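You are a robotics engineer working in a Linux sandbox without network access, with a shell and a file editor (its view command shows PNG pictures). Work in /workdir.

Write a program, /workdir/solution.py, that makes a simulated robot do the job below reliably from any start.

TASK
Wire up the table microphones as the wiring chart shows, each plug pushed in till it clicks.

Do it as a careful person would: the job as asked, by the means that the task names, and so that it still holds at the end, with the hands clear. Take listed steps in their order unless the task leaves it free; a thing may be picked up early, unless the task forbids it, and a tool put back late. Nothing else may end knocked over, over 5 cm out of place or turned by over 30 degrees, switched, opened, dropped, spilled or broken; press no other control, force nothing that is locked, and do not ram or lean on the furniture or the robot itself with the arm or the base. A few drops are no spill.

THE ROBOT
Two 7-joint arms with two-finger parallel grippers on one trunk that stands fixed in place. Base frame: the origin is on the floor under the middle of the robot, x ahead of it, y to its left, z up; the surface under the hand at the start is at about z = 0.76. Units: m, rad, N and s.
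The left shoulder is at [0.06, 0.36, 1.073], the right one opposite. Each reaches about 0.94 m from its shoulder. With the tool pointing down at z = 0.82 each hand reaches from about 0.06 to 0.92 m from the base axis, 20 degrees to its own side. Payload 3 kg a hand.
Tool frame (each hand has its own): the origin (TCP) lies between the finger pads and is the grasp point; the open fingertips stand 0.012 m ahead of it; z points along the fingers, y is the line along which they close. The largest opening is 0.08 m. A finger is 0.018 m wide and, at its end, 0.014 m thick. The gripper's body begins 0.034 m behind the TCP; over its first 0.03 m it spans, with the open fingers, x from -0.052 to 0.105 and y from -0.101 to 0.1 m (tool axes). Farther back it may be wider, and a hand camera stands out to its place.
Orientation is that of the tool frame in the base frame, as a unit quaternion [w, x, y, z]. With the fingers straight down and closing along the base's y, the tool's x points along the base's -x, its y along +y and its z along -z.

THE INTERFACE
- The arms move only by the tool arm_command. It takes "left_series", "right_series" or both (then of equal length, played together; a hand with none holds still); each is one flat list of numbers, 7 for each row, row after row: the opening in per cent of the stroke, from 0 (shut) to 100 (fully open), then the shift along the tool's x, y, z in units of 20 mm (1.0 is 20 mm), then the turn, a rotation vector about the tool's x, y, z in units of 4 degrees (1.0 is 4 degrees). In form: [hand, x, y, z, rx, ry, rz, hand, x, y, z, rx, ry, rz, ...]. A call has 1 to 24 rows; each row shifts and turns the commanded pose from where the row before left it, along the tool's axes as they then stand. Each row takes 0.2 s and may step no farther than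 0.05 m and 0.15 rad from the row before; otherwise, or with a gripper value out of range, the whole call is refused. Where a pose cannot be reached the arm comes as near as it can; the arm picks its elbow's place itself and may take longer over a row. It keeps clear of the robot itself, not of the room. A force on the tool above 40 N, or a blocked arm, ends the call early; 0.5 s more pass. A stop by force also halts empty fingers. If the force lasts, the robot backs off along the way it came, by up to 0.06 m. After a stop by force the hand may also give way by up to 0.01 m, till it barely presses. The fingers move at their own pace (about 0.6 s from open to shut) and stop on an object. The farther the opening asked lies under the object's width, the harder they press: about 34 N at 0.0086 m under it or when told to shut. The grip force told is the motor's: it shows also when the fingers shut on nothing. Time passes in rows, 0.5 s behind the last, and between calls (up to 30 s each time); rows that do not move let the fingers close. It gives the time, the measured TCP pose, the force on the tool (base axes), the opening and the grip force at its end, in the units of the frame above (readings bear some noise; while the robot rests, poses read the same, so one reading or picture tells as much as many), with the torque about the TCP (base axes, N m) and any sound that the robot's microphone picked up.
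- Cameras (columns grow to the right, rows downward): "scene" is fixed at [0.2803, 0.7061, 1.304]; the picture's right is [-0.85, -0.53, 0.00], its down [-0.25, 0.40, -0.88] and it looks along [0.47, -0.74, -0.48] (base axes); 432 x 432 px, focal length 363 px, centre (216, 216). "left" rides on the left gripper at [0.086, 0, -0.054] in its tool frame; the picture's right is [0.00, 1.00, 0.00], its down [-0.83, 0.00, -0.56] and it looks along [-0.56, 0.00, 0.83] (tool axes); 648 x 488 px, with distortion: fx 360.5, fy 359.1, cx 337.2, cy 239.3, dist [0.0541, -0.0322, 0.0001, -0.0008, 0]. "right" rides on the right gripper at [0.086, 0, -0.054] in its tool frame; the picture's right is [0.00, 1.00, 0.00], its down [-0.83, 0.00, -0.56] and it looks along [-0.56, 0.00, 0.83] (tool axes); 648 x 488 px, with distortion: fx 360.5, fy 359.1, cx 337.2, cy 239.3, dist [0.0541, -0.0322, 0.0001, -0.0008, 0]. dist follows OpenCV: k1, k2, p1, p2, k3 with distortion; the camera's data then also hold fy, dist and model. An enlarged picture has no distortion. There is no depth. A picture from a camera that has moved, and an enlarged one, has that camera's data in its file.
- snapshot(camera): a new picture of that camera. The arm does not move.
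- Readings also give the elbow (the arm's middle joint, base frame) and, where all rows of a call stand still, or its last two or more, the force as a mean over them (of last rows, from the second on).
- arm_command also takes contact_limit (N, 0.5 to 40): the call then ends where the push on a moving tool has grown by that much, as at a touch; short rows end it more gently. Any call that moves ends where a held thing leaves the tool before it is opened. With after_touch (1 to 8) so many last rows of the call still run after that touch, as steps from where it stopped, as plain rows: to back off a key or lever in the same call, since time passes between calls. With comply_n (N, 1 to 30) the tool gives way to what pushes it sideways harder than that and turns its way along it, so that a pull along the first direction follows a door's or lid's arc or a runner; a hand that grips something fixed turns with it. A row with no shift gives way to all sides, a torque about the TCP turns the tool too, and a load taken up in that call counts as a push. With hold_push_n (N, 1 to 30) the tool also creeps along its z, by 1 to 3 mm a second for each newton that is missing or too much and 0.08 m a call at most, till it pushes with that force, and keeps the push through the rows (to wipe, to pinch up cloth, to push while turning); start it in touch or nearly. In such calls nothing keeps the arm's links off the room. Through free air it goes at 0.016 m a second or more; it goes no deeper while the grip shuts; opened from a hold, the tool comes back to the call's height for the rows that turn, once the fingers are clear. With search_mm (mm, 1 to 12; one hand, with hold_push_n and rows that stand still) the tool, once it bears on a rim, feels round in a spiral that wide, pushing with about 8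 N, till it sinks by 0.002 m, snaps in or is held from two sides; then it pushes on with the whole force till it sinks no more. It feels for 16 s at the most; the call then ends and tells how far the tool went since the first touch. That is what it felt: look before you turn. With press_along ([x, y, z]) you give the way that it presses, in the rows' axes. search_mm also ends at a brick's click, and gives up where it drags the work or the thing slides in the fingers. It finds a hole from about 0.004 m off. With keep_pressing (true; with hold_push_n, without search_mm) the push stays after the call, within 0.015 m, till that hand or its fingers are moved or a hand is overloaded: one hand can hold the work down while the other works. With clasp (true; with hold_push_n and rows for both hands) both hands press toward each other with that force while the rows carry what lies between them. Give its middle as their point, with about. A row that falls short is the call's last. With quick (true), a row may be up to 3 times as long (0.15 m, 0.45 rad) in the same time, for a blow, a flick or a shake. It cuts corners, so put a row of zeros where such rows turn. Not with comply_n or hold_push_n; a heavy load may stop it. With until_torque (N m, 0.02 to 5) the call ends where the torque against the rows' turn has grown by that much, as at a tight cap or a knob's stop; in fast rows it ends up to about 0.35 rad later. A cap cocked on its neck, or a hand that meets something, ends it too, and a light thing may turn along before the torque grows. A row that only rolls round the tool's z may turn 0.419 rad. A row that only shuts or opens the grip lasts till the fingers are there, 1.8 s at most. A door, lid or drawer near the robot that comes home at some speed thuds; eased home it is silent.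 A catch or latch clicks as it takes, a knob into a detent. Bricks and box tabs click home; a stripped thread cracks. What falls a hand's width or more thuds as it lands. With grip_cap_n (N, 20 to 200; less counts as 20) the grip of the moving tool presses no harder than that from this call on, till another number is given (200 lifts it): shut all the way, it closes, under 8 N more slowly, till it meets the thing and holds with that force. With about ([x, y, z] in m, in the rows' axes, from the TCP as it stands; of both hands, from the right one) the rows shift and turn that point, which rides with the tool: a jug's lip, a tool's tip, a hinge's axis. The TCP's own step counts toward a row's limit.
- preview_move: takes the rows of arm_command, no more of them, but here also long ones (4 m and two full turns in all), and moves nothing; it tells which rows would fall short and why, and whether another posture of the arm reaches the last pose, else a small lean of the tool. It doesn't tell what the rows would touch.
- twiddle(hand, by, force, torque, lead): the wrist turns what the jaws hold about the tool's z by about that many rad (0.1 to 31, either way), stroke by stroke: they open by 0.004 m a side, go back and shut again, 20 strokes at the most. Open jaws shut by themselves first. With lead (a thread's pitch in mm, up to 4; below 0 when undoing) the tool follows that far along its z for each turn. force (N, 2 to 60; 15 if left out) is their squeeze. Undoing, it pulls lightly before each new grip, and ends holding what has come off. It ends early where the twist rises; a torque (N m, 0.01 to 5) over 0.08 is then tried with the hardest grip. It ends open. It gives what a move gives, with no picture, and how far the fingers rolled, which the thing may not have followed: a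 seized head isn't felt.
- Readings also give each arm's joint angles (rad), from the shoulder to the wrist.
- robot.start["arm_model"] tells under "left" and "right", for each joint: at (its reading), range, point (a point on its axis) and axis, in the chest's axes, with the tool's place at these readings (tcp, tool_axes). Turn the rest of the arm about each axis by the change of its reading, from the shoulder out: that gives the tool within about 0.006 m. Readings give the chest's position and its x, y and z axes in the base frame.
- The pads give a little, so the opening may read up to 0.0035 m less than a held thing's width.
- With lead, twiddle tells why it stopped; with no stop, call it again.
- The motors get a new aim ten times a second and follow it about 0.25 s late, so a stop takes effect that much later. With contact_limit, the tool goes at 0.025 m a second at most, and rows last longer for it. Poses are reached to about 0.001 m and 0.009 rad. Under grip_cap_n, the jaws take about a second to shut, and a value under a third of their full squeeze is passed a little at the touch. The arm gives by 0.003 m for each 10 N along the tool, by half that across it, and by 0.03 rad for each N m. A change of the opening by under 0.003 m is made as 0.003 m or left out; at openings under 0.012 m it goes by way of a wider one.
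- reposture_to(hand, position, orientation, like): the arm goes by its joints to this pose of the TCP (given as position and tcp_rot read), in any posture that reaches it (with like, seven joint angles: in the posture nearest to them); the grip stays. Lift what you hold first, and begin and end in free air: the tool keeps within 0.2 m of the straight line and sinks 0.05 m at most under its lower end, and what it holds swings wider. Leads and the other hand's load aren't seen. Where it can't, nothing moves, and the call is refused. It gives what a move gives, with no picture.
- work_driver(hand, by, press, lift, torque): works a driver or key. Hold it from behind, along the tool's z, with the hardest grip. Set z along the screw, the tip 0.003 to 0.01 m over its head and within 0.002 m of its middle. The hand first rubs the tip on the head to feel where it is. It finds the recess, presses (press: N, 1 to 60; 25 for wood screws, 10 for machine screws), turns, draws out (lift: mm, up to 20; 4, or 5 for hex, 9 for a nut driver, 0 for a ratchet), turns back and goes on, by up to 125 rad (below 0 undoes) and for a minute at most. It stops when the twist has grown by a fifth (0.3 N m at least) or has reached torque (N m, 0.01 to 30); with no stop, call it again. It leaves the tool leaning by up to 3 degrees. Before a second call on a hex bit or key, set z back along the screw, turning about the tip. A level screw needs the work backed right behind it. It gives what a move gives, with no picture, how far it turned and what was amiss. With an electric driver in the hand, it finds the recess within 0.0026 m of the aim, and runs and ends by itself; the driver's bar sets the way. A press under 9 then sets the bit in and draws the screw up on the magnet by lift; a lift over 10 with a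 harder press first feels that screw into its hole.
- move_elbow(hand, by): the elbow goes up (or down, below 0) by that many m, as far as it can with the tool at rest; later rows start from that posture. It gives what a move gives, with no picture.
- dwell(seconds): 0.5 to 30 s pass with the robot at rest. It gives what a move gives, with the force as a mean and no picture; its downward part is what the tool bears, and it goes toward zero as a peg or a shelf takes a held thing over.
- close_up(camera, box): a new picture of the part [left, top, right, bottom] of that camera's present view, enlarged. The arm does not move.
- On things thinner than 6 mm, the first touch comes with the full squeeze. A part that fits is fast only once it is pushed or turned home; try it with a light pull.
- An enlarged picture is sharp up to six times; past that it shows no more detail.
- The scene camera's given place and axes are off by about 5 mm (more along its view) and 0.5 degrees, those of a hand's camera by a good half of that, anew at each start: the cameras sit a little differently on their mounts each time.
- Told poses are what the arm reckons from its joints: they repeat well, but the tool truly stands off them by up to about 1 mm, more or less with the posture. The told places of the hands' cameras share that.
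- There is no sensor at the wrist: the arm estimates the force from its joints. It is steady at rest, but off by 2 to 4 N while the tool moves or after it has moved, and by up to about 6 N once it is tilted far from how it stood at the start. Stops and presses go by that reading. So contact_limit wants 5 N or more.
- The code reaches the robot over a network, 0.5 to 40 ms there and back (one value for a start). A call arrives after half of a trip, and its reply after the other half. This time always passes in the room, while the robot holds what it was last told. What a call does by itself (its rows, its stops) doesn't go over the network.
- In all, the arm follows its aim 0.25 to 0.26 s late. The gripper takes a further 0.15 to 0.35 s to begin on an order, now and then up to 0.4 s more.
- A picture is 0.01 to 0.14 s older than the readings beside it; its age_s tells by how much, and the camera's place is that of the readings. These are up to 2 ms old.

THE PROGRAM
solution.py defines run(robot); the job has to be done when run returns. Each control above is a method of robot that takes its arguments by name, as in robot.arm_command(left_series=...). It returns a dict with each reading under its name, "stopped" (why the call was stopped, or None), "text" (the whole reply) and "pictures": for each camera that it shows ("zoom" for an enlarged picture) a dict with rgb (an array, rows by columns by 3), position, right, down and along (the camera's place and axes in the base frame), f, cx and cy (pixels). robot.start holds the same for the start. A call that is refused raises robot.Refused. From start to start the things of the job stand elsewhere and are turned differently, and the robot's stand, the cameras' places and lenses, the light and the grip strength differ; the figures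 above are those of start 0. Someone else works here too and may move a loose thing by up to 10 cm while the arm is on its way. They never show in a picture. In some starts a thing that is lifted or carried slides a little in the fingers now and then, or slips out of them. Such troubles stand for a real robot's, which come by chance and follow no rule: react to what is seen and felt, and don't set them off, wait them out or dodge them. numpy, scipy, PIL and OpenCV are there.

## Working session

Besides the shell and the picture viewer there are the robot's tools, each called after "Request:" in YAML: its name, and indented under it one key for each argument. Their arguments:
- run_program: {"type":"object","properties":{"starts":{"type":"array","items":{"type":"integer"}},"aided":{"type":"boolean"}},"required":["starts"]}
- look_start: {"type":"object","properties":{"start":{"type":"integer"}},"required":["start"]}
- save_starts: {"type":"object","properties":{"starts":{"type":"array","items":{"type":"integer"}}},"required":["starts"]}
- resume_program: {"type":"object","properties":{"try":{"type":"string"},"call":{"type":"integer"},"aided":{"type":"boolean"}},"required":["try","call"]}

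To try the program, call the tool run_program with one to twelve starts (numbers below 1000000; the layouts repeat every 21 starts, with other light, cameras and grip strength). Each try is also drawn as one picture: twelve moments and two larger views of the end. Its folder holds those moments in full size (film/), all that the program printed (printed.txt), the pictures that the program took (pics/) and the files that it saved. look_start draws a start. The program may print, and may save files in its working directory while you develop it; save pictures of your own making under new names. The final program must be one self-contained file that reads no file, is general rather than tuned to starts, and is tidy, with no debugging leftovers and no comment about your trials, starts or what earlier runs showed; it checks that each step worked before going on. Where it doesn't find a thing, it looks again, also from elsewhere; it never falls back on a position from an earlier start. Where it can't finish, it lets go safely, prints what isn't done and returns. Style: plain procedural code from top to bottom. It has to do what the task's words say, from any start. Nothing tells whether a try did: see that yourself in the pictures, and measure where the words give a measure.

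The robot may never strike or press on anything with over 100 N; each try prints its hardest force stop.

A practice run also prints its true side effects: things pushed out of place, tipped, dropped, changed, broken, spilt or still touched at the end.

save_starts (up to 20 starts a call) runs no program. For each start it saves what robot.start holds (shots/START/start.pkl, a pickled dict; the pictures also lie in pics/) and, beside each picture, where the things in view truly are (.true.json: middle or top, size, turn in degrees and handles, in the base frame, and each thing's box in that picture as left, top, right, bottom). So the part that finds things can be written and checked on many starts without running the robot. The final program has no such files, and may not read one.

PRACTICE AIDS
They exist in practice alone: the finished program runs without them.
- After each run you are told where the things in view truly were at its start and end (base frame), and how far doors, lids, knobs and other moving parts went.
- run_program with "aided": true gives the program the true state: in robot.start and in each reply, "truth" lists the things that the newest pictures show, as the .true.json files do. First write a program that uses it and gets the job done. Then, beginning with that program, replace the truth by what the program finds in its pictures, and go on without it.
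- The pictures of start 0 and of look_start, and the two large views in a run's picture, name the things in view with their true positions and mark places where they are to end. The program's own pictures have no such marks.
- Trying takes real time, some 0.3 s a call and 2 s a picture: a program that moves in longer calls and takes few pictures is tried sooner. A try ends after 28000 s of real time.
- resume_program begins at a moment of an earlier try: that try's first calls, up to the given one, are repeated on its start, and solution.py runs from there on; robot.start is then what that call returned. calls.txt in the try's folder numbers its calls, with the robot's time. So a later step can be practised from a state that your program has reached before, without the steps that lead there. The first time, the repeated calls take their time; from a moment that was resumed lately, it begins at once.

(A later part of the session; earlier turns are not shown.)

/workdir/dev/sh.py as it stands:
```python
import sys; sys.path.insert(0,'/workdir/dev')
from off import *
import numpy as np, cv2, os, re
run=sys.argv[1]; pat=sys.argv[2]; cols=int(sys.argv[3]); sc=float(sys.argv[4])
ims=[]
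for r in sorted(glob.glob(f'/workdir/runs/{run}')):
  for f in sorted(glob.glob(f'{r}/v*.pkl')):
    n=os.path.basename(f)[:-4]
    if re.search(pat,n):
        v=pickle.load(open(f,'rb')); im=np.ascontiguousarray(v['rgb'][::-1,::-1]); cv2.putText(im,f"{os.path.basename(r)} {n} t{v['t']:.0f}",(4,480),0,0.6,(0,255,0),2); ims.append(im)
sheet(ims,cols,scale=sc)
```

```bash
cd /workdir; cut -c1-200 runs/026_start28/log.txt | head -150
```

```text
[22|7|c16] SCAN ['control LINE', 'seat 1 IN'] [] [[4, 32]]
[22|7|c16]  step plug_up cost 10.2 [[[0.736, -0.128], -80.0], [[0.692, 0.201], 96.0], 'seat 1 IN', 'right', [10, 10, 0.004, 0.006, 1.0]] of [10.2, 10.5, 13.0, inf, inf, inf]
[30|8|c19]   socket seat 1 IN right moved [0.418, 0.16] turned 0.0
[33|9|c21]   hover right blue fit 0.496 [-3.4, 4.5] -2.1
[39|9|c27]   gripped 0.0152 [-2.3, 0.083, 12.0] [[0.73, -0.119, 0.779], -82.5, 10.0, 10.0] [-0.1, -1.9, 1.0]
[40|10|c29]   carry way 0 0.0159
[48|11|c35]    stopped right stopped in row 10 (right hand): the force on the tool changed by as much as was asked; the commanded pose now lies on the row's line, as far along as  [[0.777, -0.083, 0.7
[48|11|c35]    touch [7.1, -0.0, -0.1] [3.8, 3.1, -3.1] 
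[55|12|c40]   side right fit 0.502 [0.038, 0.37, 0.0] room -0.0024
[60|12|c45]      1 [-15.2, -13.4, -0.1] [55.8, -13.8, 30.4] [0.1, -1.5, 8.5] 0.4 
[62|12|c46]      2 [-13.1, -13.9, -0.7] [55.2, -13.8, 30.4] [1.5, -1.7, 5.7] 4.0 
[62|12|c47]      3 [-11.9, -14.2, -0.8] [52.9, -14.0, 30.4] [0.4, -3.9, 7.8] 5.2 
[64|12|c48]      4 [-10.6, -14.5, -0.2] [50.4, -14.0, 30.5] [-2.5, -2.2, 8.3] 6.1 
[65|12|c49]      5 [-9.1, -14.4, -0.4] [48.1, -14.2, 30.5] [-5.0, -3.8, 9.6] 7.3 
[66|12|c50]      6 [-7.3, -14.3, -0.3] [46.6, -14.1, 30.6] [-6.0, -3.4, 7.7] 7.7 SNAP
[76|16|c60] SCAN ['control LINE', 'seat 1 IN'] ['seat 1 IN'] [[4, 32]]
[76|16|c60]  step plug_up cost 3.6 [[[0.685, 0.168], 78.5], [[0.787, -0.083], -0.141], 'control LINE', 'left', [30, 0, 0.011, 0.004, 0.6]] of [3.6, inf]
[80|17|c62]   socket control LINE left moved [1.0, 0.421] turned 0.0
[83|18|c64]   hover left blue fit 0.625 [-1.8, 0.406] 1.6
[89|18|c70]   gripped 0.0152 [-4.5, 0.192, 16.7] [[0.681, 0.157, 0.779], 80.0, 30.0, 0.425] [-0.2, 1.9, 2.5]
[90|19|c72]   carry way 0 0.0106
[98|20|c78]    stopped left stopped in row 12 (left hand): the force on the tool changed by as much as was asked; the commanded pose now lies on the row's line, as far along as t [[0.782, 0.0088, 0.79
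[98|20|c78]    touch [7.8, -0.5, -0.0] [-1.2, -0.0, -0.6] 
[99|20|c79]      push -5.1 -6.4 False
[100|20|c80]      push -4.7 -12.1 False
[101|20|c81]      push -2.8 -12.3 False
[102|20|c82]      push -0.366 -12.9 True
[115|23|c92] SCAN ['seat 1 OUT', 'seat 2 IN'] [] [[2, 34], [3, 33], [2, 34]]
[115|23|c92]  step plug_up cost 4.4 [[[0.577, -0.291], 97.0], [[0.606, -0.62], -83.0], 'seat 1 OUT', 'right', [20, 0, 0.005, 0.0055, 0.0]] of [4.4, 4.9, 5.2, 5.6, 5.9, 6.5]
[118|24|c94]   socket seat 1 OUT right moved [0.289, 0.657] turned -0.0
[122|25|c96]   hover right blue fit 0.539 [0.279, 0.092] -2.3
[128|25|c102]   gripped 0.0152 [0.414, 0.391, 14.6] [[0.578, -0.296, 0.78], 94.6, 19.9, -0.145] [1.2, 0.3, -0.6]
[129|26|c104]   carry way 0 0.0245
[138|27|c110]    stopped right stopped in row 10 (right hand): the force on the tool changed by as much as was asked; the commanded pose now lies on the row's line, as far along as  [[0.776, -0.147, 0
[138|27|c110]    touch [5.6, -0.5, 0.1] [4.1, 0.5, -1.6] 
[145|28|c115]   side right fit 0.498 [-0.32, -1.3, 0.0] room -0.0024
[151|28|c122]      1 [-14.9, 13.6, -0.2] [56.2, 13.6, 30.5] [1.4, -0.8, 9.1] 2.3 
[152|28|c123]      2 [-12.7, 13.8, 0.1] [55.3, 13.7, 30.5] [1.1, -0.6, 7.9] 5.4 
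[153|28|c124]      3 [-11.5, 14.1, -0.4] [53.3, 13.8, 30.5] [0.1, -0.3, 9.7] 5.9 
[154|28|c125]      4 [-10.1, 14.1, -0.5] [51.0, 13.6, 30.6] [-1.7, -0.9, 9.5] 7.2 
[156|28|c126]      5 [-9.0, 14.3, -0.5] [48.7, 13.9, 30.5] [-2.9, -1.3, 10.4] 7.7 
[157|28|c127]      6 [-8.0, 14.5, -0.7] [46.5, 14.3, 30.5] [-5.1, -1.0, 9.6] 8.3 
[158|28|c128]      7 [-4.9, 15.2, 0.4] [43.9, 14.8, 30.6] [-4.4, 0.2, 9.7] 3.2 SNAP
[159|28|c129]    stopped right stopped in row 2 (right hand): the force on the tool passed its limit at 40 N (the readings are from after the stop); the commanded pose is now the me [[0.794, -0.133, 0
[168|32|c137] SCAN ['seat 1 OUT', 'seat 2 IN'] ['seat 1 OUT'] [[4, 32]]
[168|32|c137]  step plug_up cost 0.429 [[[0.605, -0.377], -104.5], [[0.788, -0.147], -0.141], 'seat 2 IN', 'right', [20, 0, 0.005, 0.0055, 0.0]] of [0.4, inf]
[173|33|c139]   socket seat 2 IN right moved [0.153, 0.202] turned 0.0
[177|34|c141]   hover right blue fit 0.574 [-0.421, -0.275] -0.448
[183|34|c147]   gripped 0.0152 [-0.971, -0.465, 13.8] [[0.607, -0.371, 0.779], -105.1, 20.3, -0.192] [-0.2, 0.4, 0.4]
[184|35|c149]   carry way 0 0.044
[194|36|c155]    stopped right stopped in row 12 (right hand): the force on the tool changed by as much as was asked; the commanded pose now lies on the row's line, as far along as  [[0.742, -0.24, 0.
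[194|36|c155]    touch [7.8, 0.3, 0.4] [2.3, -0.2, -0.3] 
[200|37|c160]   side right fit 0.491 [-0.274, 1.0, 0.0] room -0.0024
[206|37|c167]      1 [-13.8, -13.9, -0.4] [56.5, -14.0, 30.5] [-3.5, -0.4, 9.7] 0.6 
[207|37|c168]      2 [-12.3, -14.0, -1.0] [56.0, -14.0, 30.4] [-0.1, -0.8, 10.0] 5.5 
[208|37|c169]      3 [-12.0, -14.2, -1.2] [53.7, -14.0, 30.4] [-0.4, 1.1, 11.6] 6.5 
[209|37|c170]      4 [-10.1, -14.8, -0.9] [51.3, -14.6, 30.3] [-4.1, -1.4, 11.3] 8.1 
[211|37|c171]      5 [-8.8, -15.0, -1.3] [49.7, -14.8, 30.4] [-7.4, -2.7, 12.6] 7.8 
[212|37|c172]      6 [-6.9, -14.6, -0.4] [45.9, -14.7, 30.5] [-6.4, -0.6, 10.3] 3.6 SNAP
[222|41|c181] SCAN ['seat 2 OUT', 'seat 3 IN'] [] [[3, 33], [3, 33]]
[222|41|c181]  step plug_up cost 6.0 [[[0.682, -0.228], 93.0], [[0.703, -0.557], -83.0], 'seat 2 OUT', 'right', [10, -10, 0.004, 0.006, 1.0]] of [6.0, 6.1, 6.6, 6.6, 7.3, 7.8]
[226|42|c183]   socket seat 2 OUT right moved [0.707, 0.498] turned -0.75
[231|43|c185]   hover right blue fit 0.462 [-1.1, -1.5] 0.31
[234|43|c187]    stopped right stopped in row 5 (right hand): the force on the tool changed by as much as was asked; the commanded pose now lies on the row's line, as far along as t [[0.68, -0.233, 0.
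[243|46|c195] SCAN ['seat 2 OUT', 'seat 3 IN'] [] [[2, 34], [3, 33]]
[243|46|c195]  step plug_up cost 6.2 [[[0.657, -0.307], 91.5], [[0.662, -0.637], -87.0], 'seat 3 IN', 'right', [20, 0, 0.005, 0.0055, 0.0]] of [6.2, 6.7, 6.7, 7.3, 7.8, 9.0]
[248|47|c197]   socket seat 3 IN right moved [-0.284, -0.19] turned 0.25
[252|48|c199]   hover right blue fit 0.601 [-0.384, 0.664] -0.929
[258|48|c205]   gripped 0.0152 [0.19, 0.328, 14.0] [[0.657, -0.311, 0.78], 90.8, 19.9, 0.193] [1.7, 0.5, -1.8]
[259|49|c207]   carry way 0 0.034
[268|50|c213]    stopped right stopped in row 11 (right hand): the force on the tool changed by as much as was asked; the commanded pose now lies on the row's line, as far along as  [[0.76, -0.398, 0.
[268|50|c213]    touch [6.7, 0.0, -0.2] [2.0, -0.4, 1.0] 
[275|51|c218]   side right fit 0.489 [-1.0, -1.5, 0.0] room -0.0024
[281|51|c225]      1 [-17.1, -13.7, 0.0] [56.0, -13.3, 30.4] [-3.8, 0.8, 10.9] 5.3 
[283|51|c226]      2 [-14.5, -13.6, 1.0] [53.4, -13.2, 30.6] [-4.7, 2.1, 12.5] 2.4 
[284|51|c227]      3 [-14.0, -13.8, 0.9] [50.8, -13.6, 30.3] [-7.7, -0.1, 14.2] 2.5 
[285|51|c228]      4 [-11.6, -14.7, 0.8] [48.4, -14.1, 30.4] [-8.9, -2.1, 13.8] 2.4 
[287|51|c229]      5 [-11.4, -14.6, 0.2] [46.8, -14.1, 30.3] [-9.2, 0.7, 14.4] 7.2 
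[288|51|c230]      6 [-10.5, -14.4, 0.4] [44.0, -14.0, 30.3] [-13.5, -3.9, 15.4] 7.1 
[290|51|c231]      7 [-6.9, -14.4, -0.7] [43.6, -14.1, 30.3] [-13.5, -2.2, 12.4] 8.5 
[291|51|c232]      8 [-4.1, -13.8, -0.3] [41.1, -13.5, 30.5] [-13.7, -0.6, 14.4] 4.1 
[293|51|c233]      9 [-3.7, -13.6, -2.2] [40.9, -13.3, 30.4] [-10.4, 0.2, 13.5] 14.3 
[294|51|c234]      10 [-0.6, -12.9, -0.5] [37.5, -12.7, 30.4] [-15.2, -0.8, 12.2] 5.0 
[295|51|c235]      11 [1.3, -12.9, -1.9] [37.3, -12.5, 30.4] [-12.3, -0.6, 11.8] 10.9 
[300|53|c240]   side right fit 0.237 [8.0, 3.0, 0.0] room -0.0024
[307|56|c246] SCAN ['seat 2 OUT', 'seat 3 IN'] [] [[3, 33], [5, 31]]
[307|56|c246]  step move_plug cost 5.8 [[[0.703, -0.557], -83.0], 'right', [20, 0, 0.005, 0.0055, 0.0], [[0.641, -0.637], -97.0]] of [5.8, 8.4, 8.9, 9.0, 10.7, 11.4]
[312|57|c248]   hover right blue fit 0.569 [-1.6, 2.7] -3.4
[326|60|c261] SCAN ['seat 2 OUT', 'seat 3 IN'] [] [[2, 34], [5, 31]]
[326|60|c261]  step plug_up cost 8.7 [[[0.776, -0.389], 1.5], [[0.664, -0.645], -80.0], 'seat 2 OUT', 'right', [30, 0, 0.015, 0.002, 1.2]] of [8.7, 8.7, 8.8, 10.9, 11.1, 12.0]
[331|61|c263]   socket seat 2 OUT right moved [0.51, 0.064] turned -0.25
[333|62|c265]   hover right blue fit 0.162 [2.9, -2.9] -0.715
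[341|65|c271] SCAN ['seat 2 OUT', 'seat 3 IN'] [] [[4, 32], [2, 34]]
[341|65|c271]  step move_plug cost 8.7 [[[0.703, -0.557], -83.0], 'right', [10, 10, 0.004, 0.006, 1.0], [[0.641, -0.637], -97.0]] of [8.7, 10.3, 10.3, 10.7, 12.5, 12.7]
[347|66|c273]   hover right blue fit 0.577 [-1.6, 2.9] -1.9
[353|66|c279]   gripped 0.0154 [-1.6, 0.125, 11.6] [[0.699, -0.551, 0.779], -85.1, 10.0, 9.7] [-0.1, 0.1, 0.6]
[354|67|c281]   carry way 0 0.036
[357|67|c283]    stopped right stopped in row 4 (right hand): the force on the tool changed by as much as was asked; the commanded pose now lies on the row's line, as far along as t [[0.642, -0.634, 0
[367|70|c291] SCAN ['seat 2 OUT', 'seat 3 IN'] [] [[7, 1], [3, 1]]
[367|70|c291]  step plug_up cost 2.4 [[[0.69, -0.316], 84.0], [[0.642, -0.643], -97.0], 'seat 2 OUT', 'right', [20, 0, 0.005, 0.0055, 0.0]] of [2.4, 8.7, 8.9, 10.6, 10.9, 13.3]
[370|71|c293]   socket seat 2 OUT right moved [-0.33, -0.248] turned 0.0
[374|72|c295]   hover right blue fit 0.624 [-1.5, 0.358] 0.815
[380|72|c301]   gripped 0.0152 [-0.94, 0.098, 13.8] [[0.688, -0.321, 0.779], 84.5, 19.8, -0.103] [0.6, 0.0, 1.6]
[382|73|c303]   carry way 0 0.0247
[388|74|c307]    stopped right stopped in row 11 (right hand): the force on the tool changed by as much as was asked; the commanded pose now lies on the row's line, as far along as  [[0.744, -0.303, 0
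[388|74|c307]    touch [6.9, 0.2, -0.5] [-1.2, 0.5, -0.1] 
[395|75|c312]   side right fit 0.409 [-0.932, -1.5, 0.0] room -0.0024
[402|75|c319]      1 [-15.2, 14.9, -0.4] [55.7, 14.6, 30.6] [-1.6, 1.1, 8.8] 0.9 
[403|75|c320]      2 [-12.6, 14.6, -0.0] [55.0, 14.4, 30.5] [3.3, 2.4, 9.3] 1.8 
[404|75|c321]      3 [-10.7, 14.7, -0.0] [53.7, 14.5, 30.6] [5.3, -0.1, 6.4] 3.4 
[405|75|c322]      4 [-8.3, 14.8, -0.1] [51.9, 14.6, 30.5] [5.2, -1.2, 9.2] 3.8 
[406|75|c323]      5 [-5.6, 14.7, 0.0] [50.4, 14.5, 30.5] [6.1, -0.9, 7.1] 3.4 
[407|75|c324]      6 [-3.4, 15.0, -0.5] [49.2, 14.7, 30.3] [4.6, -0.0, 5.5] 3.2 
[409|75|c325]      7 [-1.1, 15.2, -0.3] [47.4, 14.9, 30.3] [6.1, 0.9, 7.6] 4.2 
[410|75|c326]      8 [0.6, 15.0, -0.2] [45.7, 14.8, 30.3] [4.6, 0.4, 7.5] 3.0 
[411|75|c327]      9 [3.2, 15.0, -0.0] [44.2, 15.0, 30.4] [4.0, 1.0, 7.9] 3.9 
[412|75|c328]      10 [4.8, 15.2, -0.3] [42.0, 14.9, 30.4] [4.5, -0.0, 8.0] 4.2 
[413|75|c329]      11 [7.3, 15.6, -0.6] [40.9, 15.4, 30.5] [3.4, 1.0, 9.7] 4.1 
[417|77|c334]   side right fit 0.412 [-0.745, -2.0, 0.0] room -0.0024
[422|77|c339]      1 [-15.1, 14.1, -0.9] [56.1, 14.2, 30.4] [0.3, 1.2, 10.6] 2.1 
[423|77|c340]      2 [-11.8, 14.3, -1.1] [55.5, 14.1, 30.3] [3.9, -0.7, 12.5] 4.5 
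[424|77|c341]      3 [-8.6, 14.3, -1.3] [54.6, 14.3, 30.2] [4.0, -0.2, 11.5] 4.2 
[426|77|c342]      4 [-6.8, 14.2, -1.3] [53.8, 14.1, 30.2] [4.8, -0.0, 10.1] 4.8 
[427|77|c343]      5 [-4.4, 14.3, -1.2] [51.8, 14.2, 30.3] [7.0, 0.9, 11.5] 4.6 
[429|77|c344]      6 [-2.0, 14.2, -1.2] [50.7, 14.1, 30.2] [5.2, 1.2, 11.8] 4.9 
[430|77|c345]      7 [-0.6, 14.3, -1.0] [48.6, 14.2, 30.2] [6.6, 1.0, 11.3] 5.2 
[431|77|c346]      8 [1.7, 14.5, -0.9] [47.1, 14.4, 30.6] [5.9, 0.5, 10.6] 4.9 
[432|77|c347]      9 [4.1, 14.8, -1.0] [45.5, 14.5, 30.5] [6.6, 0.6, 11.7] 5.0 
[433|77|c348]      10 [6.2, 15.1, -1.4] [43.6, 15.1, 30.2] [5.1, 0.4, 11.9] 5.6 
[434|77|c349]      11 [8.2, 15.3, -1.3] [41.7, 15.3, 30.2] [5.2, 0.6, 12.3] 4.9 
[438|79|c354]   side right fit 0.414 [-0.674, -1.8, 0.0] room -0.0024
[446|79|c362]      1 [-14.6, 13.8, -1.5] [56.2, 13.9, 30.3] [-2.4, 1.5, 17.1] 1.5 
[447|79|c363]      2 [-11.4, 14.1, -1.3] [55.7, 14.2, 30.7] [1.4, -0.0, 16.5] 3.7 
[448|79|c364]      3 [-8.5, 14.2, -1.5] [55.2, 14.2, 30.5] [5.0, -0.0, 17.0] 5.6 
[449|79|c365]      4 [-6.3, 14.3, -1.8] [54.5, 14.3, 30.4] [8.0, -0.2, 15.4] 6.9 
[450|79|c366]      5 [-3.8, 14.0, -1.7] [52.8, 14.2, 30.4] [6.2, 0.5, 15.7] 6.6 
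[451|79|c367]      6 [-2.1, 14.2, -2.1] [51.5, 14.2, 30.3] [6.1, 1.9, 14.6] 7.0 
[452|79|c368]      7 [0.8, 14.1, -2.0] [50.3, 14.2, 30.3] [7.7, 0.7, 14.9] 7.3 
[454|79|c369]      8 [3.1, 14.5, -1.7] [48.7, 14.4, 30.3] [6.8, 1.9, 13.3] 7.0 
[455|79|c370]      9 [5.3, 14.5, -1.6] [46.9, 14.5, 30.4] [8.1, 0.9, 15.2] 7.5 
[457|79|c371]      10 [6.7, 14.6, -1.8] [44.8, 14.7, 30.4] [5.2, 1.1, 15.7] 6.3 
[458|79|c372]      11 [9.0, 14.7, -1.7] [43.2, 15.0, 30.4] [6.8, 1.8, 16.2] 7.5 
[468|83|c381] SCAN ['seat 2 OUT', 'seat 3 IN'] [] [[5, 31], [3, 33]]
[468|83|c381]  step plug_up cost 2.9 [[[0.759, -0.31], 8.5], [[0.634, -0.569], -95.5], 'seat 2 OUT', 'right', [30, 0, 0.011, 0.004, 0.6]] of [2.9, 7.2, 7.2, 7.5, 9.2, 9.5]
[481|89|c393] SCAN ['seat 2 OUT', 'seat 3 IN'] [] [[5, 31], [3, 33]]
[481|89|c393]  step plug_up cost 2.7 [[[0.758, -0.311], 8.5], [[0.634, -0.57], -95.5], 'seat 2 OUT', 'right', [20, 0, 0.005, 0.0055, 0.0]] of [2.7, 6.9, 7.1, 7.3, 9.1, 9.4]
[496|95|c405] SCAN ['seat 2 OUT', 'seat 3 IN'] [] [[4, 32], [3, 33]]
[496|95|c405]  step plug_up cost 3.1 [[[0.76, -0.31], 8.5], [[0.634, -0.57], -95.5], 'seat 2 OUT', 'right', [30, 0, 0.011, 0.004, 0.6]] of [3.1, 6.9, 7.4, 7.7, 8.9, 9.1]
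[511|101|c417] SCAN ['seat 2 OUT', 'seat 3 IN'] [] [[5, 31], [3, 33]]
[511|101|c417]  step plug_up cost 3.0 [[[0.76, -0.311], 7.0], [[0.634, -0.569], -97.0], 'seat 2 OUT', 'right', [30, 0, 0.011, 0.004, 0.6]] of [3.0, 6.8, 7.4, 7.7, 8.8, 9.1]
```

```bash
cd /workdir; cat > dev/lg.py <<'E'
import sys,re,glob
for d in sorted(glob.glob(f'/workdir/runs/{sys.argv[1]}')):
    print('==',d.split('/')[-1]); t0=float(sys.argv[2]) if len(sys.argv)>2 else 0; t1=float(sys.argv[3]) if len(sys.argv)>3 else 1e9
    sq=[]; push=[]; line=''
    def flush():
        global sq,push,line
        if sq: line+=' sq '+' '.join(sq); sq=[]
        if push: line+=' push '+' '.join(push); push=[]
    for l in open(d+'/log.txt'):
        m=re.match(r'\[(\d+)\|(\d+)\|c(\d+)\] +(.*)',l.rstrip())
        if not m: continue
        t,n,c,b=m.groups()
        if not t0<=float(t)<=t1: continue
        N=[float(x) for x in re.findall(r'-?\d+\.?\d*(?:e-?\d+)?',b)]
        if re.match(r'\d+ \[',b):
            if int(N[0])%3==0 or 'SNAP' in b: sq.append(f"{N[1]:.0f}/{N[2]:.1f}"+('*' if 'SNAP' in b else ''))
            continue
        if b.startswith('push'): push.append(f"{N[0]:.0f}:{-N[1]:.0f}"+('*' if 'True' in b else '')); continue
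        flush()
        if b.startswith('SCAN'): print(line); line=f"[{t}|{n}|c{c}]"+(' NONE' if b.endswith('[]') else '')
        elif b.startswith('step'): line+=' '+re.sub(r"[\[\]',]",'',re.sub(r' of .*','',b[5:])).replace('0.','.')[:105]
        elif b.startswith('socket'): line+=f" |sock {N[-3]:.0f},{N[-2]:.0f},{N[-1]:.0f}" if max(map(abs,N[-3:]))>1.5 else ''
        elif b.startswith('hover'): line+=f" |hov {N[0]:.2f}"
        elif b.startswith('gripped'): line+=f" w{1000*N[0]:.1f}"
        elif b.startswith('carry'): line+=f" way{N[0]:.0f}" if N[0] else ''
        elif b.startswith('stopped'): line+='' if 'as much as was asked' in b else ' STOP('+b.split('hand):')[-1][:45]+')'
        elif b.startswith('touch') or b.startswith('search'): line+=f" {b[:5]} {N[0]:.1f},{N[1]:.1f},{N[2]:.1f}"+('*' if 'SNAP' in b else '')
        elif b.startswith('side'): line+=f" |side{n} {N[0]:.2f} {N[1]:.1f},{N[2]:.1f}"
        elif b.startswith('['): pass
        else: line+=' |'+b[:110]
    flush(); print(line)
E
python3 dev/lg.py '026_start2[4]'; python3 dev/lg.py '026_start32'; python3 dev/lg.py '026_start28' 512
```

```text
== 026_start24

[20|7|c16] plug_up cost 5.4 .687 .0078 -9.0 .686 .335 87.0 seat 1 IN left 20 0 .005 .0055 .0 |sock 2,0,0 |hov 0.58 w15.0 way1 touch 6.0,0.2,-0.6 |side12 0.50 -0.2,2.4 sq -10/-13.6 -4/-13.7 4/-14.4 |side14 0.45 -0.8,1.1 sq -8/-14.1 -1/-14.1 5/-14.3 |side16 0.45 -0.0,1.9 sq -8/-13.5 -1/-13.6 5/-14.1
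[131|20|c112] plug_up cost 1.3 .792 -.035 -8.5 .673 .224 81.5 seat 1 IN left 30 0 .015 .002 1.2
[144|26|c124] plug_up cost 1.3 .792 -.034 -8.5 .673 .223 81.5 seat 1 IN left 30 0 .015 .002 1.2
[158|32|c136] plug_up cost 1.0 .792 -.034 -8.5 .673 .223 8.0 seat 1 IN left 30 0 .015 .002 1.2
[172|38|c148] plug_up cost 9.5 .791 -.034 -8.5 .673 .223 8.0 seat 1 IN left 30 0 .015 .002 1.2
[186|44|c160] plug_up cost 9.6 .791 -.035 -8.5 .673 .223 8.0 seat 1 IN left 30 0 .011 .004 .6
[199|50|c172] plug_up cost 9.9 .791 -.034 -8.5 .673 .224 8.0 seat 1 IN left 30 0 .011 .004 .6
[213|56|c184] plug_up cost 1.1 .793 -.034 -8.5 .673 .223 8.0 seat 1 IN left 30 0 .015 .002 1.2
[228|62|c196] plug_up cost 9.5 .792 -.036 -8.5 .673 .223 8.0 seat 1 IN left 30 0 .011 .004 .6
[243|68|c208] plug_up cost 9.8 .792 -.033 -8.5 .673 .223 8.0 seat 1 IN left 30 0 .011 .004 .6
[264|74|c221] plug_up cost 3.9 .684 -.179 93.0 .696 -.507 -85.5 seat 1 OUT right 20 0 .005 .0055 .0 |hov 0.49 w15.0 touch 7.8,-0.5,-0.4 |side79 0.51 -1.6,-0.7 sq -12/14.6 -9/16.1 STOP( the force on the tool passed its limit at 40) |side81 0.45 4.4,-1.0 sq -12/13.7 -9/14.9 STOP( the force on the tool passed its limit at 40) sq -8/14.0*
[338|85|c286] plug_up cost .548 .673 -.35 -83.0 .787 -.096 .302 seat 2 IN right 20 0 .005 .0055 .0 |sock 2,-0,1 |hov 0.62
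[361|90|c303] plug_up cost 2.3 .673 -.349 -83.0 .787 -.096 .302 seat 2 IN right 10 0 .004 .0055 .2 |hov 0.61 w15.0 touch 3.1,0.3,-0.1 STOP( it sank and bears again, or is held from two) searc 10.1,1.8,0.7 |side95 0.47 -0.3,1.7 sq -12/-13.3 -8/-12.8*
[418|99|c347] plug_up cost 3.8 .591 -.257 91.5 .592 -.586 -88.5 seat 2 OUT right 20 0 .005 .0055 .0 |sock 2,2,-1 |hov 0.63 w15.0 touch 4.4,-0.0,-0.1 |side104 0.47 -1.5,-0.9 sq -11/14.5 -4/14.7 2/14.7 |side106 0.38 -1.2,-1.5 sq -10/13.8 -3/13.7 3/13.8 |side108 0.25 -2.1,-3.0 sq -9/13.7 -2/13.5 4/13.9 STOP( the force on the tool passed its limit at 40)
[521|112|c440] plug_up cost 4.5 .645 -.243 88.5 .627 -.572 -91.5 seat 2 OUT right 20 0 .005 .0055 .0
[535|118|c452] plug_up cost 4.7 .646 -.242 87.0 .627 -.572 -91.5 seat 2 OUT right 20 0 .005 .0055 .0
[549|124|c464] plug_up cost 4.4 .646 -.243 87.0 .626 -.573 -91.5 seat 2 OUT right 20 0 .005 .0055 .0
[563|130|c476] plug_up cost 4.6 .646 -.242 87.0 .626 -.573 -91.5 seat 2 OUT right 20 0 .005 .0055 .0
[577|136|c488] plug_up cost 4.6 .646 -.243 87.0 .626 -.572 -91.5 seat 2 OUT right 20 0 .005 .0055 .0
[590|142|c500] plug_up cost 4.6 .646 -.242 87.0 .626 -.573 -91.5 seat 2 OUT right 20 0 .005 .0055 .0
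[603|148|c512] plug_up cost 4.5 .646 -.243 87.0 .626 -.572 -91.5 seat 2 OUT right 20 0 .005 .0055 .0
[616|154|c524] plug_up cost 4.8 .646 -.242 87.0 .627 -.571 -91.5 seat 2 OUT right 20 0 .005 .0055 .0
[629|160|c536] plug_up cost 4.7 .646 -.243 87.0 .626 -.573 -91.5 seat 2 OUT right 20 0 .005 .0055 .0
[642|166|c548] plug_up cost 2.3 .626 -.572 -91.5 .646 -.243 87.0 seat 4 IN right 20 0 .005 .0055 .0 |sock -0,0,-2 |hov 0.58 w15.0 touch 5.5,-0.1,0.2 |side171 0.52 -0.1,0.1 sq -12/-14.0 -8/-14.6 -5/-15.2*
[697|175|c589] plug_up cost .331 .641 -.253 88.5 .77 -.508 -4.6 seat 3 OUT right 20 0 .005 .0055 .0 |hov 0.59 w15.0 touch 6.9,-0.1,-0.7 |side180 0.55 -0.1,-0.2 sq -12/14.3 -9/15.4 STOP( the force on the tool passed its limit at 40) sq -6/15.2*
[757|184|c636] move_plug cost 1.7 .729 -.044 -93.0 left 10 10 .004 .006 1.0 .585 -.164 -112.9 |hov 0.37
[777|188|c651] move_plug cost 14.8 .729 -.046 -91.5 left 10 10 .004 .006 1.0 .585 -.166 -113.0 |hov 0.38 w15.5
[805|193|c671] plug_up cost 4.2 .71 .136 65.5 .583 -.172 -113.0 control USB left 30 0 .015 .002 1.2 |sock -2,0,0 |hov 0.43 w15.0 touch 3.9,-0.1,0.0 STOP( it sank and bears again, or is held from two) searc 7.9,-0.5,1.4 push -1:8 1:12*
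[855|200|c701] plug_up cost 1.2 .599 -.113 -107.0 .782 .126 .937 call box USB left 20 0 .005 .0055 .0 |sock 2,0,0 |hov 0.56 w15.0 touch 1.9,-0.4,-0.0 STOP( it sank and bears again, or is held from two) searc 4.5,1.1,1.1 push -4:7 -3:15 -1:17*
[903|207|c732] plug_up cost 4.3 .658 .268 88.5 .666 -.061 -88.5 control REC left 30 0 .011 .004 .6 |sock -2,-0,0 |hov 0.48 w12.0 touch 8.6,-0.4,0.1 push -5:6 -5:12 -3:14 -1:14*
[940|214|c763] plug_up cost 1.4 .662 -.034 -85.5 .78 .221 1.2 recorder IN left 20 0 .005 .0055 .0 |hov 0.48 w12.0 way1 touch 2.6,-1.0,0.1 STOP( it sank and bears again, or is held from two) searc 6.9,-2.2,-0.6 push -7:8 -7:17 -6:22 -4:26 -3:32
[995|221|c795] plug_up cost .188 .583 .041 -98.5 .78 .222 1.2 recorder IN left 20 0 .005 .0055 .0 |hov 0.46 w12.0 touch 3.2,0.1,0.1 STOP( it sank and bears again, or is held from two) searc 7.6,-0.5,-0.0 push -6:8 -6:16 -5:22 -1:20* |END 8
== 026_start32

[22|7|c16] move_plug cost 8.8 .704 -.022 -87.0 left 20 0 .005 .0055 .0 .613 -.022 -103.6 |hov 0.46 w15.0
[45|12|c34] plug_up cost 2.3 .686 .293 77.0 .614 -.0265 -103.0 control LINE left 30 0 .011 .004 .6 |hov 0.54 w15.0 touch 5.0,0.5,0.3 push -8:3 -6:6 -5:12 -3:10 -1:12*
[79|19|c64] plug_up cost 3.9 .602 -.034 -104.5 .789 .207 16.9 seat 1 IN left 20 0 .005 .0055 .0 |hov 0.22
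[96|24|c74] plug_up cost 5.3 .603 -.033 -103.0 .789 .207 16.9 seat 1 IN left 10 0 .004 .0055 .2 |hov 0.17
[112|29|c84] plug_up cost 6.7 .603 -.033 -101.5 .789 .207 16.9 seat 1 IN left 30 0 .015 .002 1.2 |hov 0.20
[128|34|c94] plug_up cost 9.7 .601 -.033 -107.5 .789 .207 16.9 seat 1 IN left 10 10 .004 .006 1.0 |hov 0.19
[144|39|c104] plug_up cost 12.0 .601 -.034 -106.0 .789 .207 16.9 seat 1 IN left 20 0 .005 .0055 .0 |hov 0.22
[160|44|c114] plug_up cost 12.4 .602 -.033 -103.0 .789 .207 16.9 seat 1 IN left 30 0 .011 .004 .6 |hov 0.19
[176|49|c124] plug_up cost 14.6 .602 -.033 -104.5 .789 .207 16.9 seat 1 IN left 30 0 .015 .002 1.2 |hov 0.18
[192|54|c134] rake cost 15.0 left .626 .0086 .775 .611 .0209 .775
[208|57|c145] plug_up cost 4.6 .659 -.0138 87.0 .64 -.343 -91.5 seat 2 IN right 20 0 .005 .0055 .0 |hov 0.49 w15.0 touch 7.4,0.3,-0.0 |side62 0.47 -0.5,-1.8 sq -12/-14.0 -6/-14.1* STOP( the force on the tool passed its limit at 40)
[256|66|c184] plug_up cost 1.2 .637 -.27 -9.0 .786 -.0279 -3.4 seat 1 OUT right 20 0 .005 .0055 .0 |hov 0.58 w15.0 touch 7.8,0.4,0.3 |side71 0.50 -0.5,0.1 sq -11/14.1 -6/13.3* STOP( the force on the tool passed its limit at 40)
[313|75|c226] plug_up cost 2.8 .735 -.138 88.5 .715 -.466 -93.0 seat 2 OUT right 10 -10 .004 .006 1.0 |hov 0.65 w15.0 touch 6.7,0.3,0.6 |side80 0.54 1.3,0.1 sq -12/14.5 -7/15.9 -6/15.8*
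[364|84|c270] plug_up cost .365 .696 -.342 -74.5 .783 -.091 -3.2 seat 3 IN right 20 0 .005 .0055 .0 |hov 0.57 w15.0 touch 7.3,0.2,-0.0 |side89 0.50 0.3,-0.6 sq -11/-14.2 -7/-14.4 -6/-14.5*
[414|93|c314] move_plug cost 4.4 .599 -.37 -88.5 right 20 0 .005 .0055 .0 .585 -.41 -93.6 |hov 0.54 w15.0
[439|98|c334] plug_up cost 2.7 .605 -.087 88.5 .585 -.411 -93.0 seat 3 OUT right 20 0 .005 .0055 .0 |sock 3,0,-0 |hov 0.55 w15.0 touch 6.7,-0.0,0.2 |side103 0.56 0.6,-0.4 sq -12/14.0 -9/14.4 STOP( the force on the tool passed its limit at 40) |side105 0.55 5.7,0.4 sq -12/14.2 -8/14.1*
[509|109|c395] plug_up cost .494 .578 -.456 -98.5 .781 -.254 -.512 seat 4 IN right 20 0 .005 .0055 .0 |hov 0.53 w15.0 touch 3.0,-0.0,-0.2 STOP( it sank and bears again, or is held from two) searc 19.7,9.3,0.5 |side114 0.09 -8.0,2.0
[554|117|c422] rake cost 15.0 right .778 -.315 .775 .707 -.293 .775
[567|120|c431] rake cost 17.0 right .777 -.315 .775 .707 -.293 .775
[579|123|c440] rake cost 19.0 right .777 -.316 .775 .706 -.294 .775
[593|126|c449] rake cost 21.0 right .776 -.318 .775 .706 -.295 .775
[609|129|c459] rake cost 23.0 right .778 -.317 .775 .706 -.295 .775
[622|132|c468] rake cost 25.0 right .776 -.32 .775 .705 -.297 .775
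[635|135|c477] rake cost 27.0 right .777 -.318 .775 .705 -.296 .775
[652|138|c488] plug_up cost 7.2 .639 .401 88.5 .642 .072 -91.5 control USB left 30 0 .011 .004 .6 |hov 0.54 w15.0 touch 2.6,-0.0,-0.1 searc 5.2,-1.0,1.5 push -4:10 -4:18 -4:24 -1:28 -1:30 2:31 way3
[712|145|c521] plug_up cost 6.2 .657 .192 -93.0 .642 .523 9.0 control USB left 30 0 .011 .004 .6 |sock -5,-0,-2 |hov 0.42 w15.0 touch -3.1,-0.1,-0.0 searc -1.1,2.5,1.5
[770|152|c551] move_plug cost 8.7 .647 .268 93.0 left 20 0 .005 .0055 .0 .613 .308 99.6 |hov 0.53 w15.0
[795|157|c570] plug_up cost 5.2 .612 .307 98.5 .671 -.0138 -71.5 control USB left 30 0 .011 .004 .6 |hov 0.54 w15.0 touch 1.6,-0.5,-0.4 STOP( it sank and bears again, or is held from two) searc 3.4,1.1,1.4 push -5:6 -4:11 -3:15 -1:16*
[838|164|c602] plug_up cost 2.3 .663 .026 -74.5 .759 .29 16.4 call box USB left 20 0 .005 .0055 .0 |hov 0.52 w15.0 touch 4.5,-0.2,-0.5 push -4:5 -3:9 -1:10 2:10*
[872|171|c633] NONE
[885|177|c646] NONE
[898|183|c659] plug_up cost 4.7 .59 .422 54.5 .607 .16 -28.5 control REC left 30 0 .011 .004 .6 |hov 0.48 w11.8 touch 7.2,-0.3,0.2 push -7:3 -6:7 -4:8*
[928|190|c687] plug_up cost .527 .608 .159 -55.5 .733 .381 16.4 recorder IN left 20 0 .005 .0055 .0 |hov 0.38 w12.0 touch 7.3,0.4,0.1 push -6:3 -4:6 -2:9 -2:13 -0:18 1:24 3:23* |END 10
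== 026_start28

[526|107|c429] plug_up cost 3.8 .634 -.57 -95.5 .76 -.311 7.0 seat 4 IN right 20 0 .005 .0055 .0 |hov 0.49 w15.6 touch 4.0,0.3,-0.3 |side112 0.39 1.0,3.0 sq -10/-13.7 -4/-13.4 3/-13.7 |side114 0.28 1.6,3.0 sq -10/-14.4 -3/-14.1 4/-14.1 |side116 0.29 1.4,3.0 sq -9/-14.2 -2/-14.0 4/-14.1
[633|120|c520] plug_up cost 7.5 .771 -.557 -11.5 .759 -.31 8.5 seat 4 IN right 30 0 .015 .002 1.2
[648|126|c532] plug_up cost 6.6 .77 -.556 -1.0 .759 -.311 8.5 seat 4 IN right 20 0 .005 .0055 .0
[663|132|c544] plug_up cost 7.5 .77 -.557 -11.5 .759 -.31 1.0 seat 4 IN right 30 0 .015 .002 1.2
[677|138|c556] plug_up cost 7.3 .77 -.557 -11.5 .758 -.31 1.0 seat 4 IN right 30 0 .015 .002 1.2
[692|144|c568] plug_up cost 7.6 .771 -.557 -11.5 .759 -.31 8.5 seat 4 IN right 30 0 .015 .002 1.2
[707|150|c580] plug_up cost 8.2 .771 -.557 -11.5 .759 -.311 8.5 seat 4 IN right 30 0 .015 .002 1.2
[723|156|c592] plug_up cost 7.8 .771 -.557 -11.5 .76 -.31 8.5 seat 4 IN right 30 0 .015 .002 1.2
[737|162|c604] plug_up cost 7.8 .77 -.557 -11.5 .759 -.31 8.5 seat 4 IN right 30 0 .015 .002 1.2
[751|168|c616] plug_up cost 7.4 .77 -.557 -11.5 .759 -.31 8.5 seat 4 IN right 30 0 .015 .002 1.2
[767|174|c629] plug_up cost 3.4 .653 .221 97.0 .662 -.111 -88.5 control USB left 30 0 .011 .004 .6 |hov 0.53 w15.2 touch 3.7,-0.4,-0.4 searc 8.0,1.0,2.0 push -1:9 1:18 3:15 6:17 9:17 12:17 13:18 16:21 18:21 20:20 24:21 26:18
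[834|181|c671] plug_up cost 5.5 .652 .0138 -9.0 .641 .342 91.5 control USB left 30 0 .011 .004 .6 |sock 14,6,-2 |hov 0.58 w15.2 touch 2.2,-0.4,-0.3 searc 5.8,-1.8,2.7 push -3:14 -3:20 0:17 2:19 STOP( the force on the tool passed its limit at 40) push 4:2
[895|188|c705] plug_up cost 4.4 .642 .057 -87.0 .636 .385 81.5 control USB left 30 0 .011 .004 .6 |sock 6,-3,2 |hov 0.57 w15.2 touch 2.9,-0.2,0.2 searc 5.6,-0.7,3.6 push -3:15 -1:16 1:17 3:18 6:23 8:13 11:17 13:18 15:20 19:20 20:21 23:15
[963|195|c747] plug_up cost 3.3 .625 .266 81.5 .587 -.062 -97.0 control USB left 30 0 .015 .002 1.2 |sock 8,-1,-0 |hov 0.50 w15.2 touch 3.8,-0.2,-0.2 STOP( it sank and bears again, or is held from two) searc 9.0,0.4,0.2*
[1005|202|c775] plug_up cost 1.4 .573 -.099 -114.5 .812 .098 8.3 call box USB left 20 0 .005 .0055 .0 |hov 0.50 w15.2 touch -0.4,-0.0,0.4 STOP( it sank and bears again, or is held from two) searc 3.9,0.8,1.0 push -5:7 -4:13 -1:12*
[1049|209|c803] plug_up cost 2.6 .589 .205 93.0 .611 -.124 -87.0 control REC left 30 0 .011 .004 .6 |hov 0.48 w12.2 touch -0.8,-0.4,-0.3 STOP( it sank and bears again, or is held from two) searc 6.6,-0.5,0.8 push -7:8 -6:13 -4:13 -2:14*
[1084|216|c831] plug_up cost .134 .62 -.059 -107.0 .798 .192 8.6 recorder IN left 20 0 .005 .0055 .0 |hov 0.45 w12.2 touch 5.1,0.1,0.5 push -9:8 -7:12 -6:16 -4:17* |END 8
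```

```bash
cd /workdir; python3 dev/sh.py '026_start28' 'v0(12|13|28|29|37|38|51|52|53|75|76|77)_' 4 0.68
```

```text
(no output)
```

View /workdir/v/a.png

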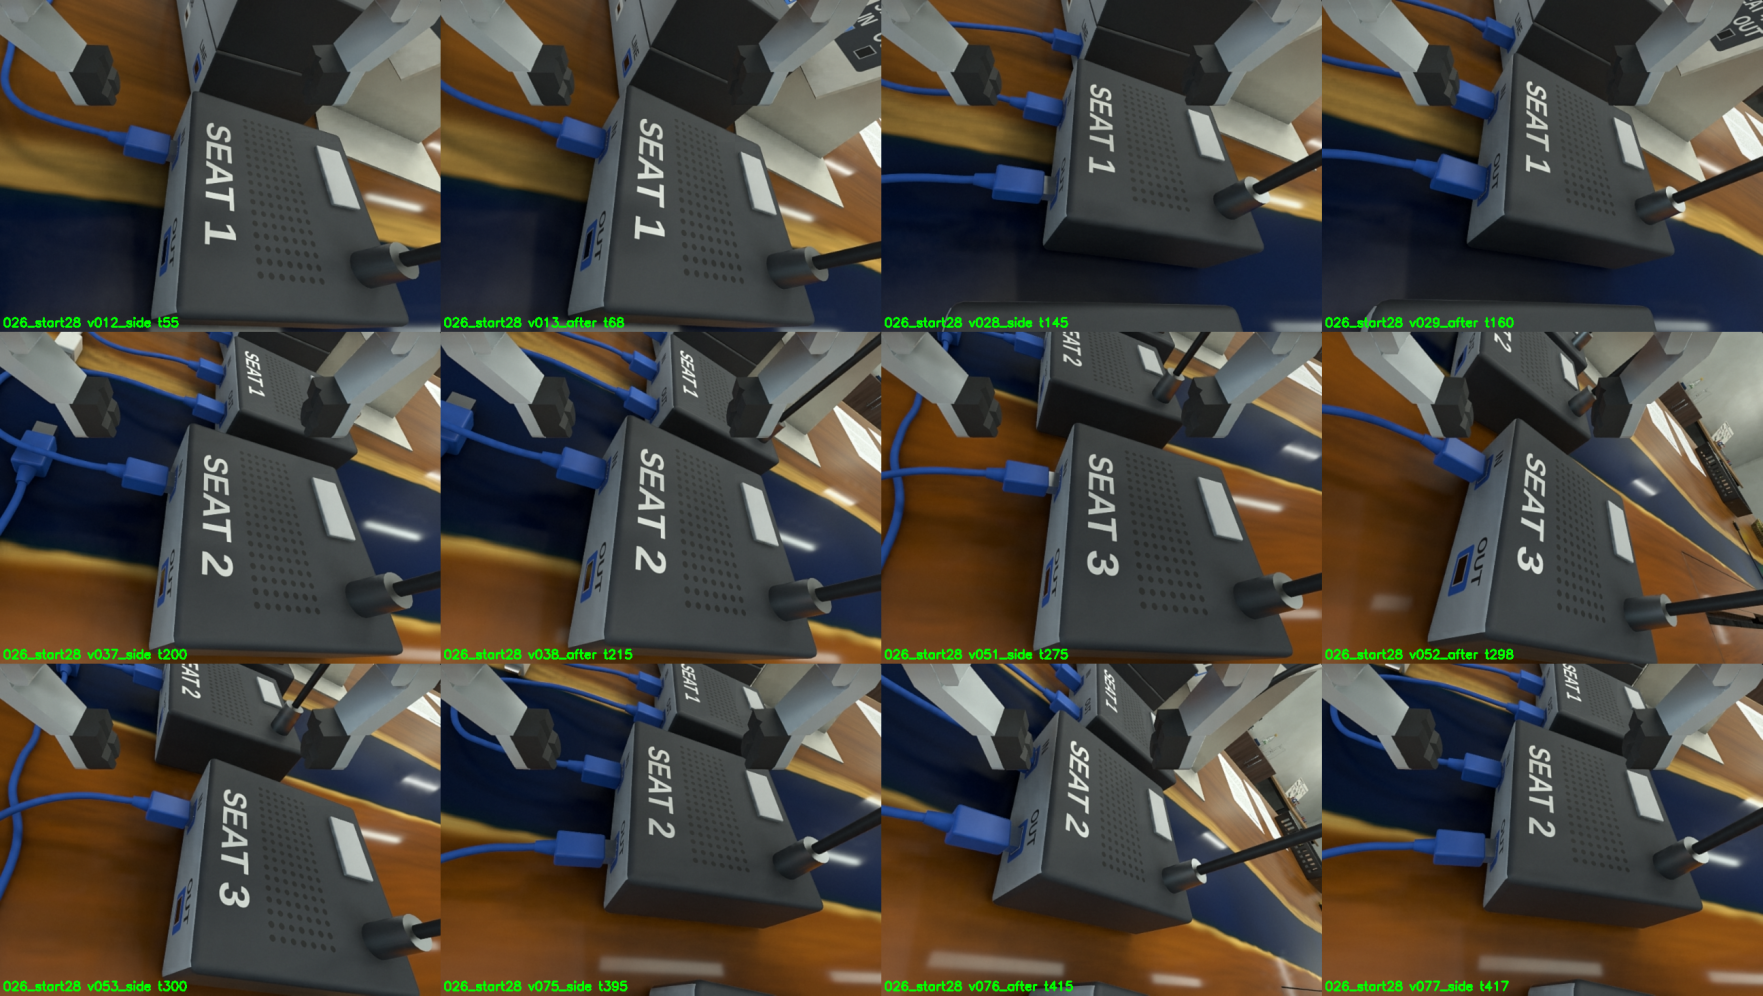

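```bash
cd /workdir; grep -n "passed its limit" runs/026_start*/calls.txt | cut -c1-420 | head -4; head -c 600 runs/026_start24/calls.txt; grep -B9 -A1 "passed its limit" runs/026_start24/log.txt | cut -c1-150 | head -24;  python3 dev/sh.py '026_start28' 'v(176|177|178|183|184|185|190|191|192|197|198|199)_' 3 0.8
```

```text
1 2.2 s arm_command
2 4.5 s arm_command
3 4.5 s snapshot
4 6.5 s arm_command
5 6.5 s snapshot
6 8.9 s arm_command
7 11.6 s arm_command
8 11.7 s snapshot
9 13.4 s arm_command
10 13.4 s snapshot
11 17.4 s arm_command
12 17.4 s snapshot
13 18.9 s arm_command
14 19.0 s snapshot
15 20.5 s arm_command
16 20.6 s snapshot
17 25.0 s arm_command
18 25.1 s snapshot
19 28.7 s arm_command
20 28.7 s snapshot
21 29.7 s arm_command
22 31.2 s arm_command
23 32.0 s arm_command
24 32.7 s arm_command
25 33.4 s arm_command
26 34.4 s arm_command
27 35.5 s arm_command
28 35.5 s snapshot
29 39.6 s arm_command
30 39.7[287|78|c239]    touch [7.8, -0.5, -0.4] [2.9, 1.4, -0.7] 
[294|79|c244]   side right fit 0.505 [-1.6, -0.728, 0.0] room -0.0024
[300|79|c251]      1 [-15.3, 14.3, -0.6] [55.6, 14.3, 30.7] [1.2, -3.0, 12.4] 2.1 
[301|79|c252]      2 [-13.1, 14.2, -0.6] [54.7, 14.4, 30.6] [5.1, 0.2, 11.1] 4.4 
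[302|79|c253]      3 [-12.3, 14.6, -0.5] [52.6, 14.6, 30.7] [0.4, -2.4, 10.4] 7.0 
[304|79|c254]      4 [-10.8, 15.2, -0.9] [50.1, 15.0, 30.4] [0.1, -0.6, 9.8] 8.1 
[305|79|c255]      5 [-9.3, 15.6, -0.9] [48.3, 15.6, 30.4] [-3.9, -1.6, 11.4] 9.4 
[307|79|c256]      6 [-8.6, 16.1, -1.2] [45.7, 16.1, 30.3] [-7.0, -1.6, 12.1] 10.4 
[308|79|c257]      7 [-7.4, 16.4, -1.2] [43.2, 16.4, 30.4] [-5.7, -1.7, 11.8] 9.3 
[309|79|c258]    stopped right stopped in row 2 (right hand): the force on the tool passed its limit at 40 N (the readings are from after the stop); t
[309|79|c258]      8 [-6.4, 16.2, -0.8] [41.8, 16.0, 30.5] [-0.5, -0.9, 4.3] 0.2 
[312|81|c263]   side right fit 0.454 [4.4, -0.995, 0.0] room -0.0024
[320|81|c270]      1 [-15.5, 13.4, -1.2] [55.9, 13.8, 30.2] [0.4, -0.6, 12.3] 2.5 
[321|81|c271]      2 [-12.7, 13.2, -0.8] [54.9, 13.5, 30.6] [3.1, -1.2, 12.7] 5.9 
[322|81|c272]      3 [-11.9, 13.7, -1.0] [52.6, 13.9, 30.5] [2.2, -0.2, 11.9] 7.9 
[323|81|c273]      4 [-11.3, 14.0, -0.9] [50.3, 14.2, 30.3] [-4.4, -4.4, 13.4] 8.8 
[325|81|c274]      5 [-10.7, 14.1, -1.2] [48.1, 14.6, 30.5] [-4.0, -1.9, 13.9] 12.6 
[326|81|c275]      6 [-9.3, 14.9, -0.1] [43.8, 15.0, 30.5] [-9.6, -3.3, 15.4] 14.8 
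[328|81|c276]      7 [-8.6, 14.9, -1.3] [43.1, 15.3, 30.4] [-10.4, -3.2, 15.1] 14.9 
[328|81|c277]    stopped right stopped in row 2 (right hand): the force on the tool passed its limit at 40 N (the readings are from after the stop); t
[328|81|c277]      8 [-8.0, 14.0, -1.8] [41.6, 14.0, 30.5] [1.0, -1.2, 0.4] 0.1 SNAP
--
[503|108|c423]      3 [-8.6, 13.7, -2.2] [54.8, 13.9, 30.2] [5.8, -0.7, 16.3] 6.5 
[504|108|c424]      4 [-6.5, 13.5, -2.2] [53.8, 13.9, 30.3] [7.2, -2.3, 16.4] 7.8 
```

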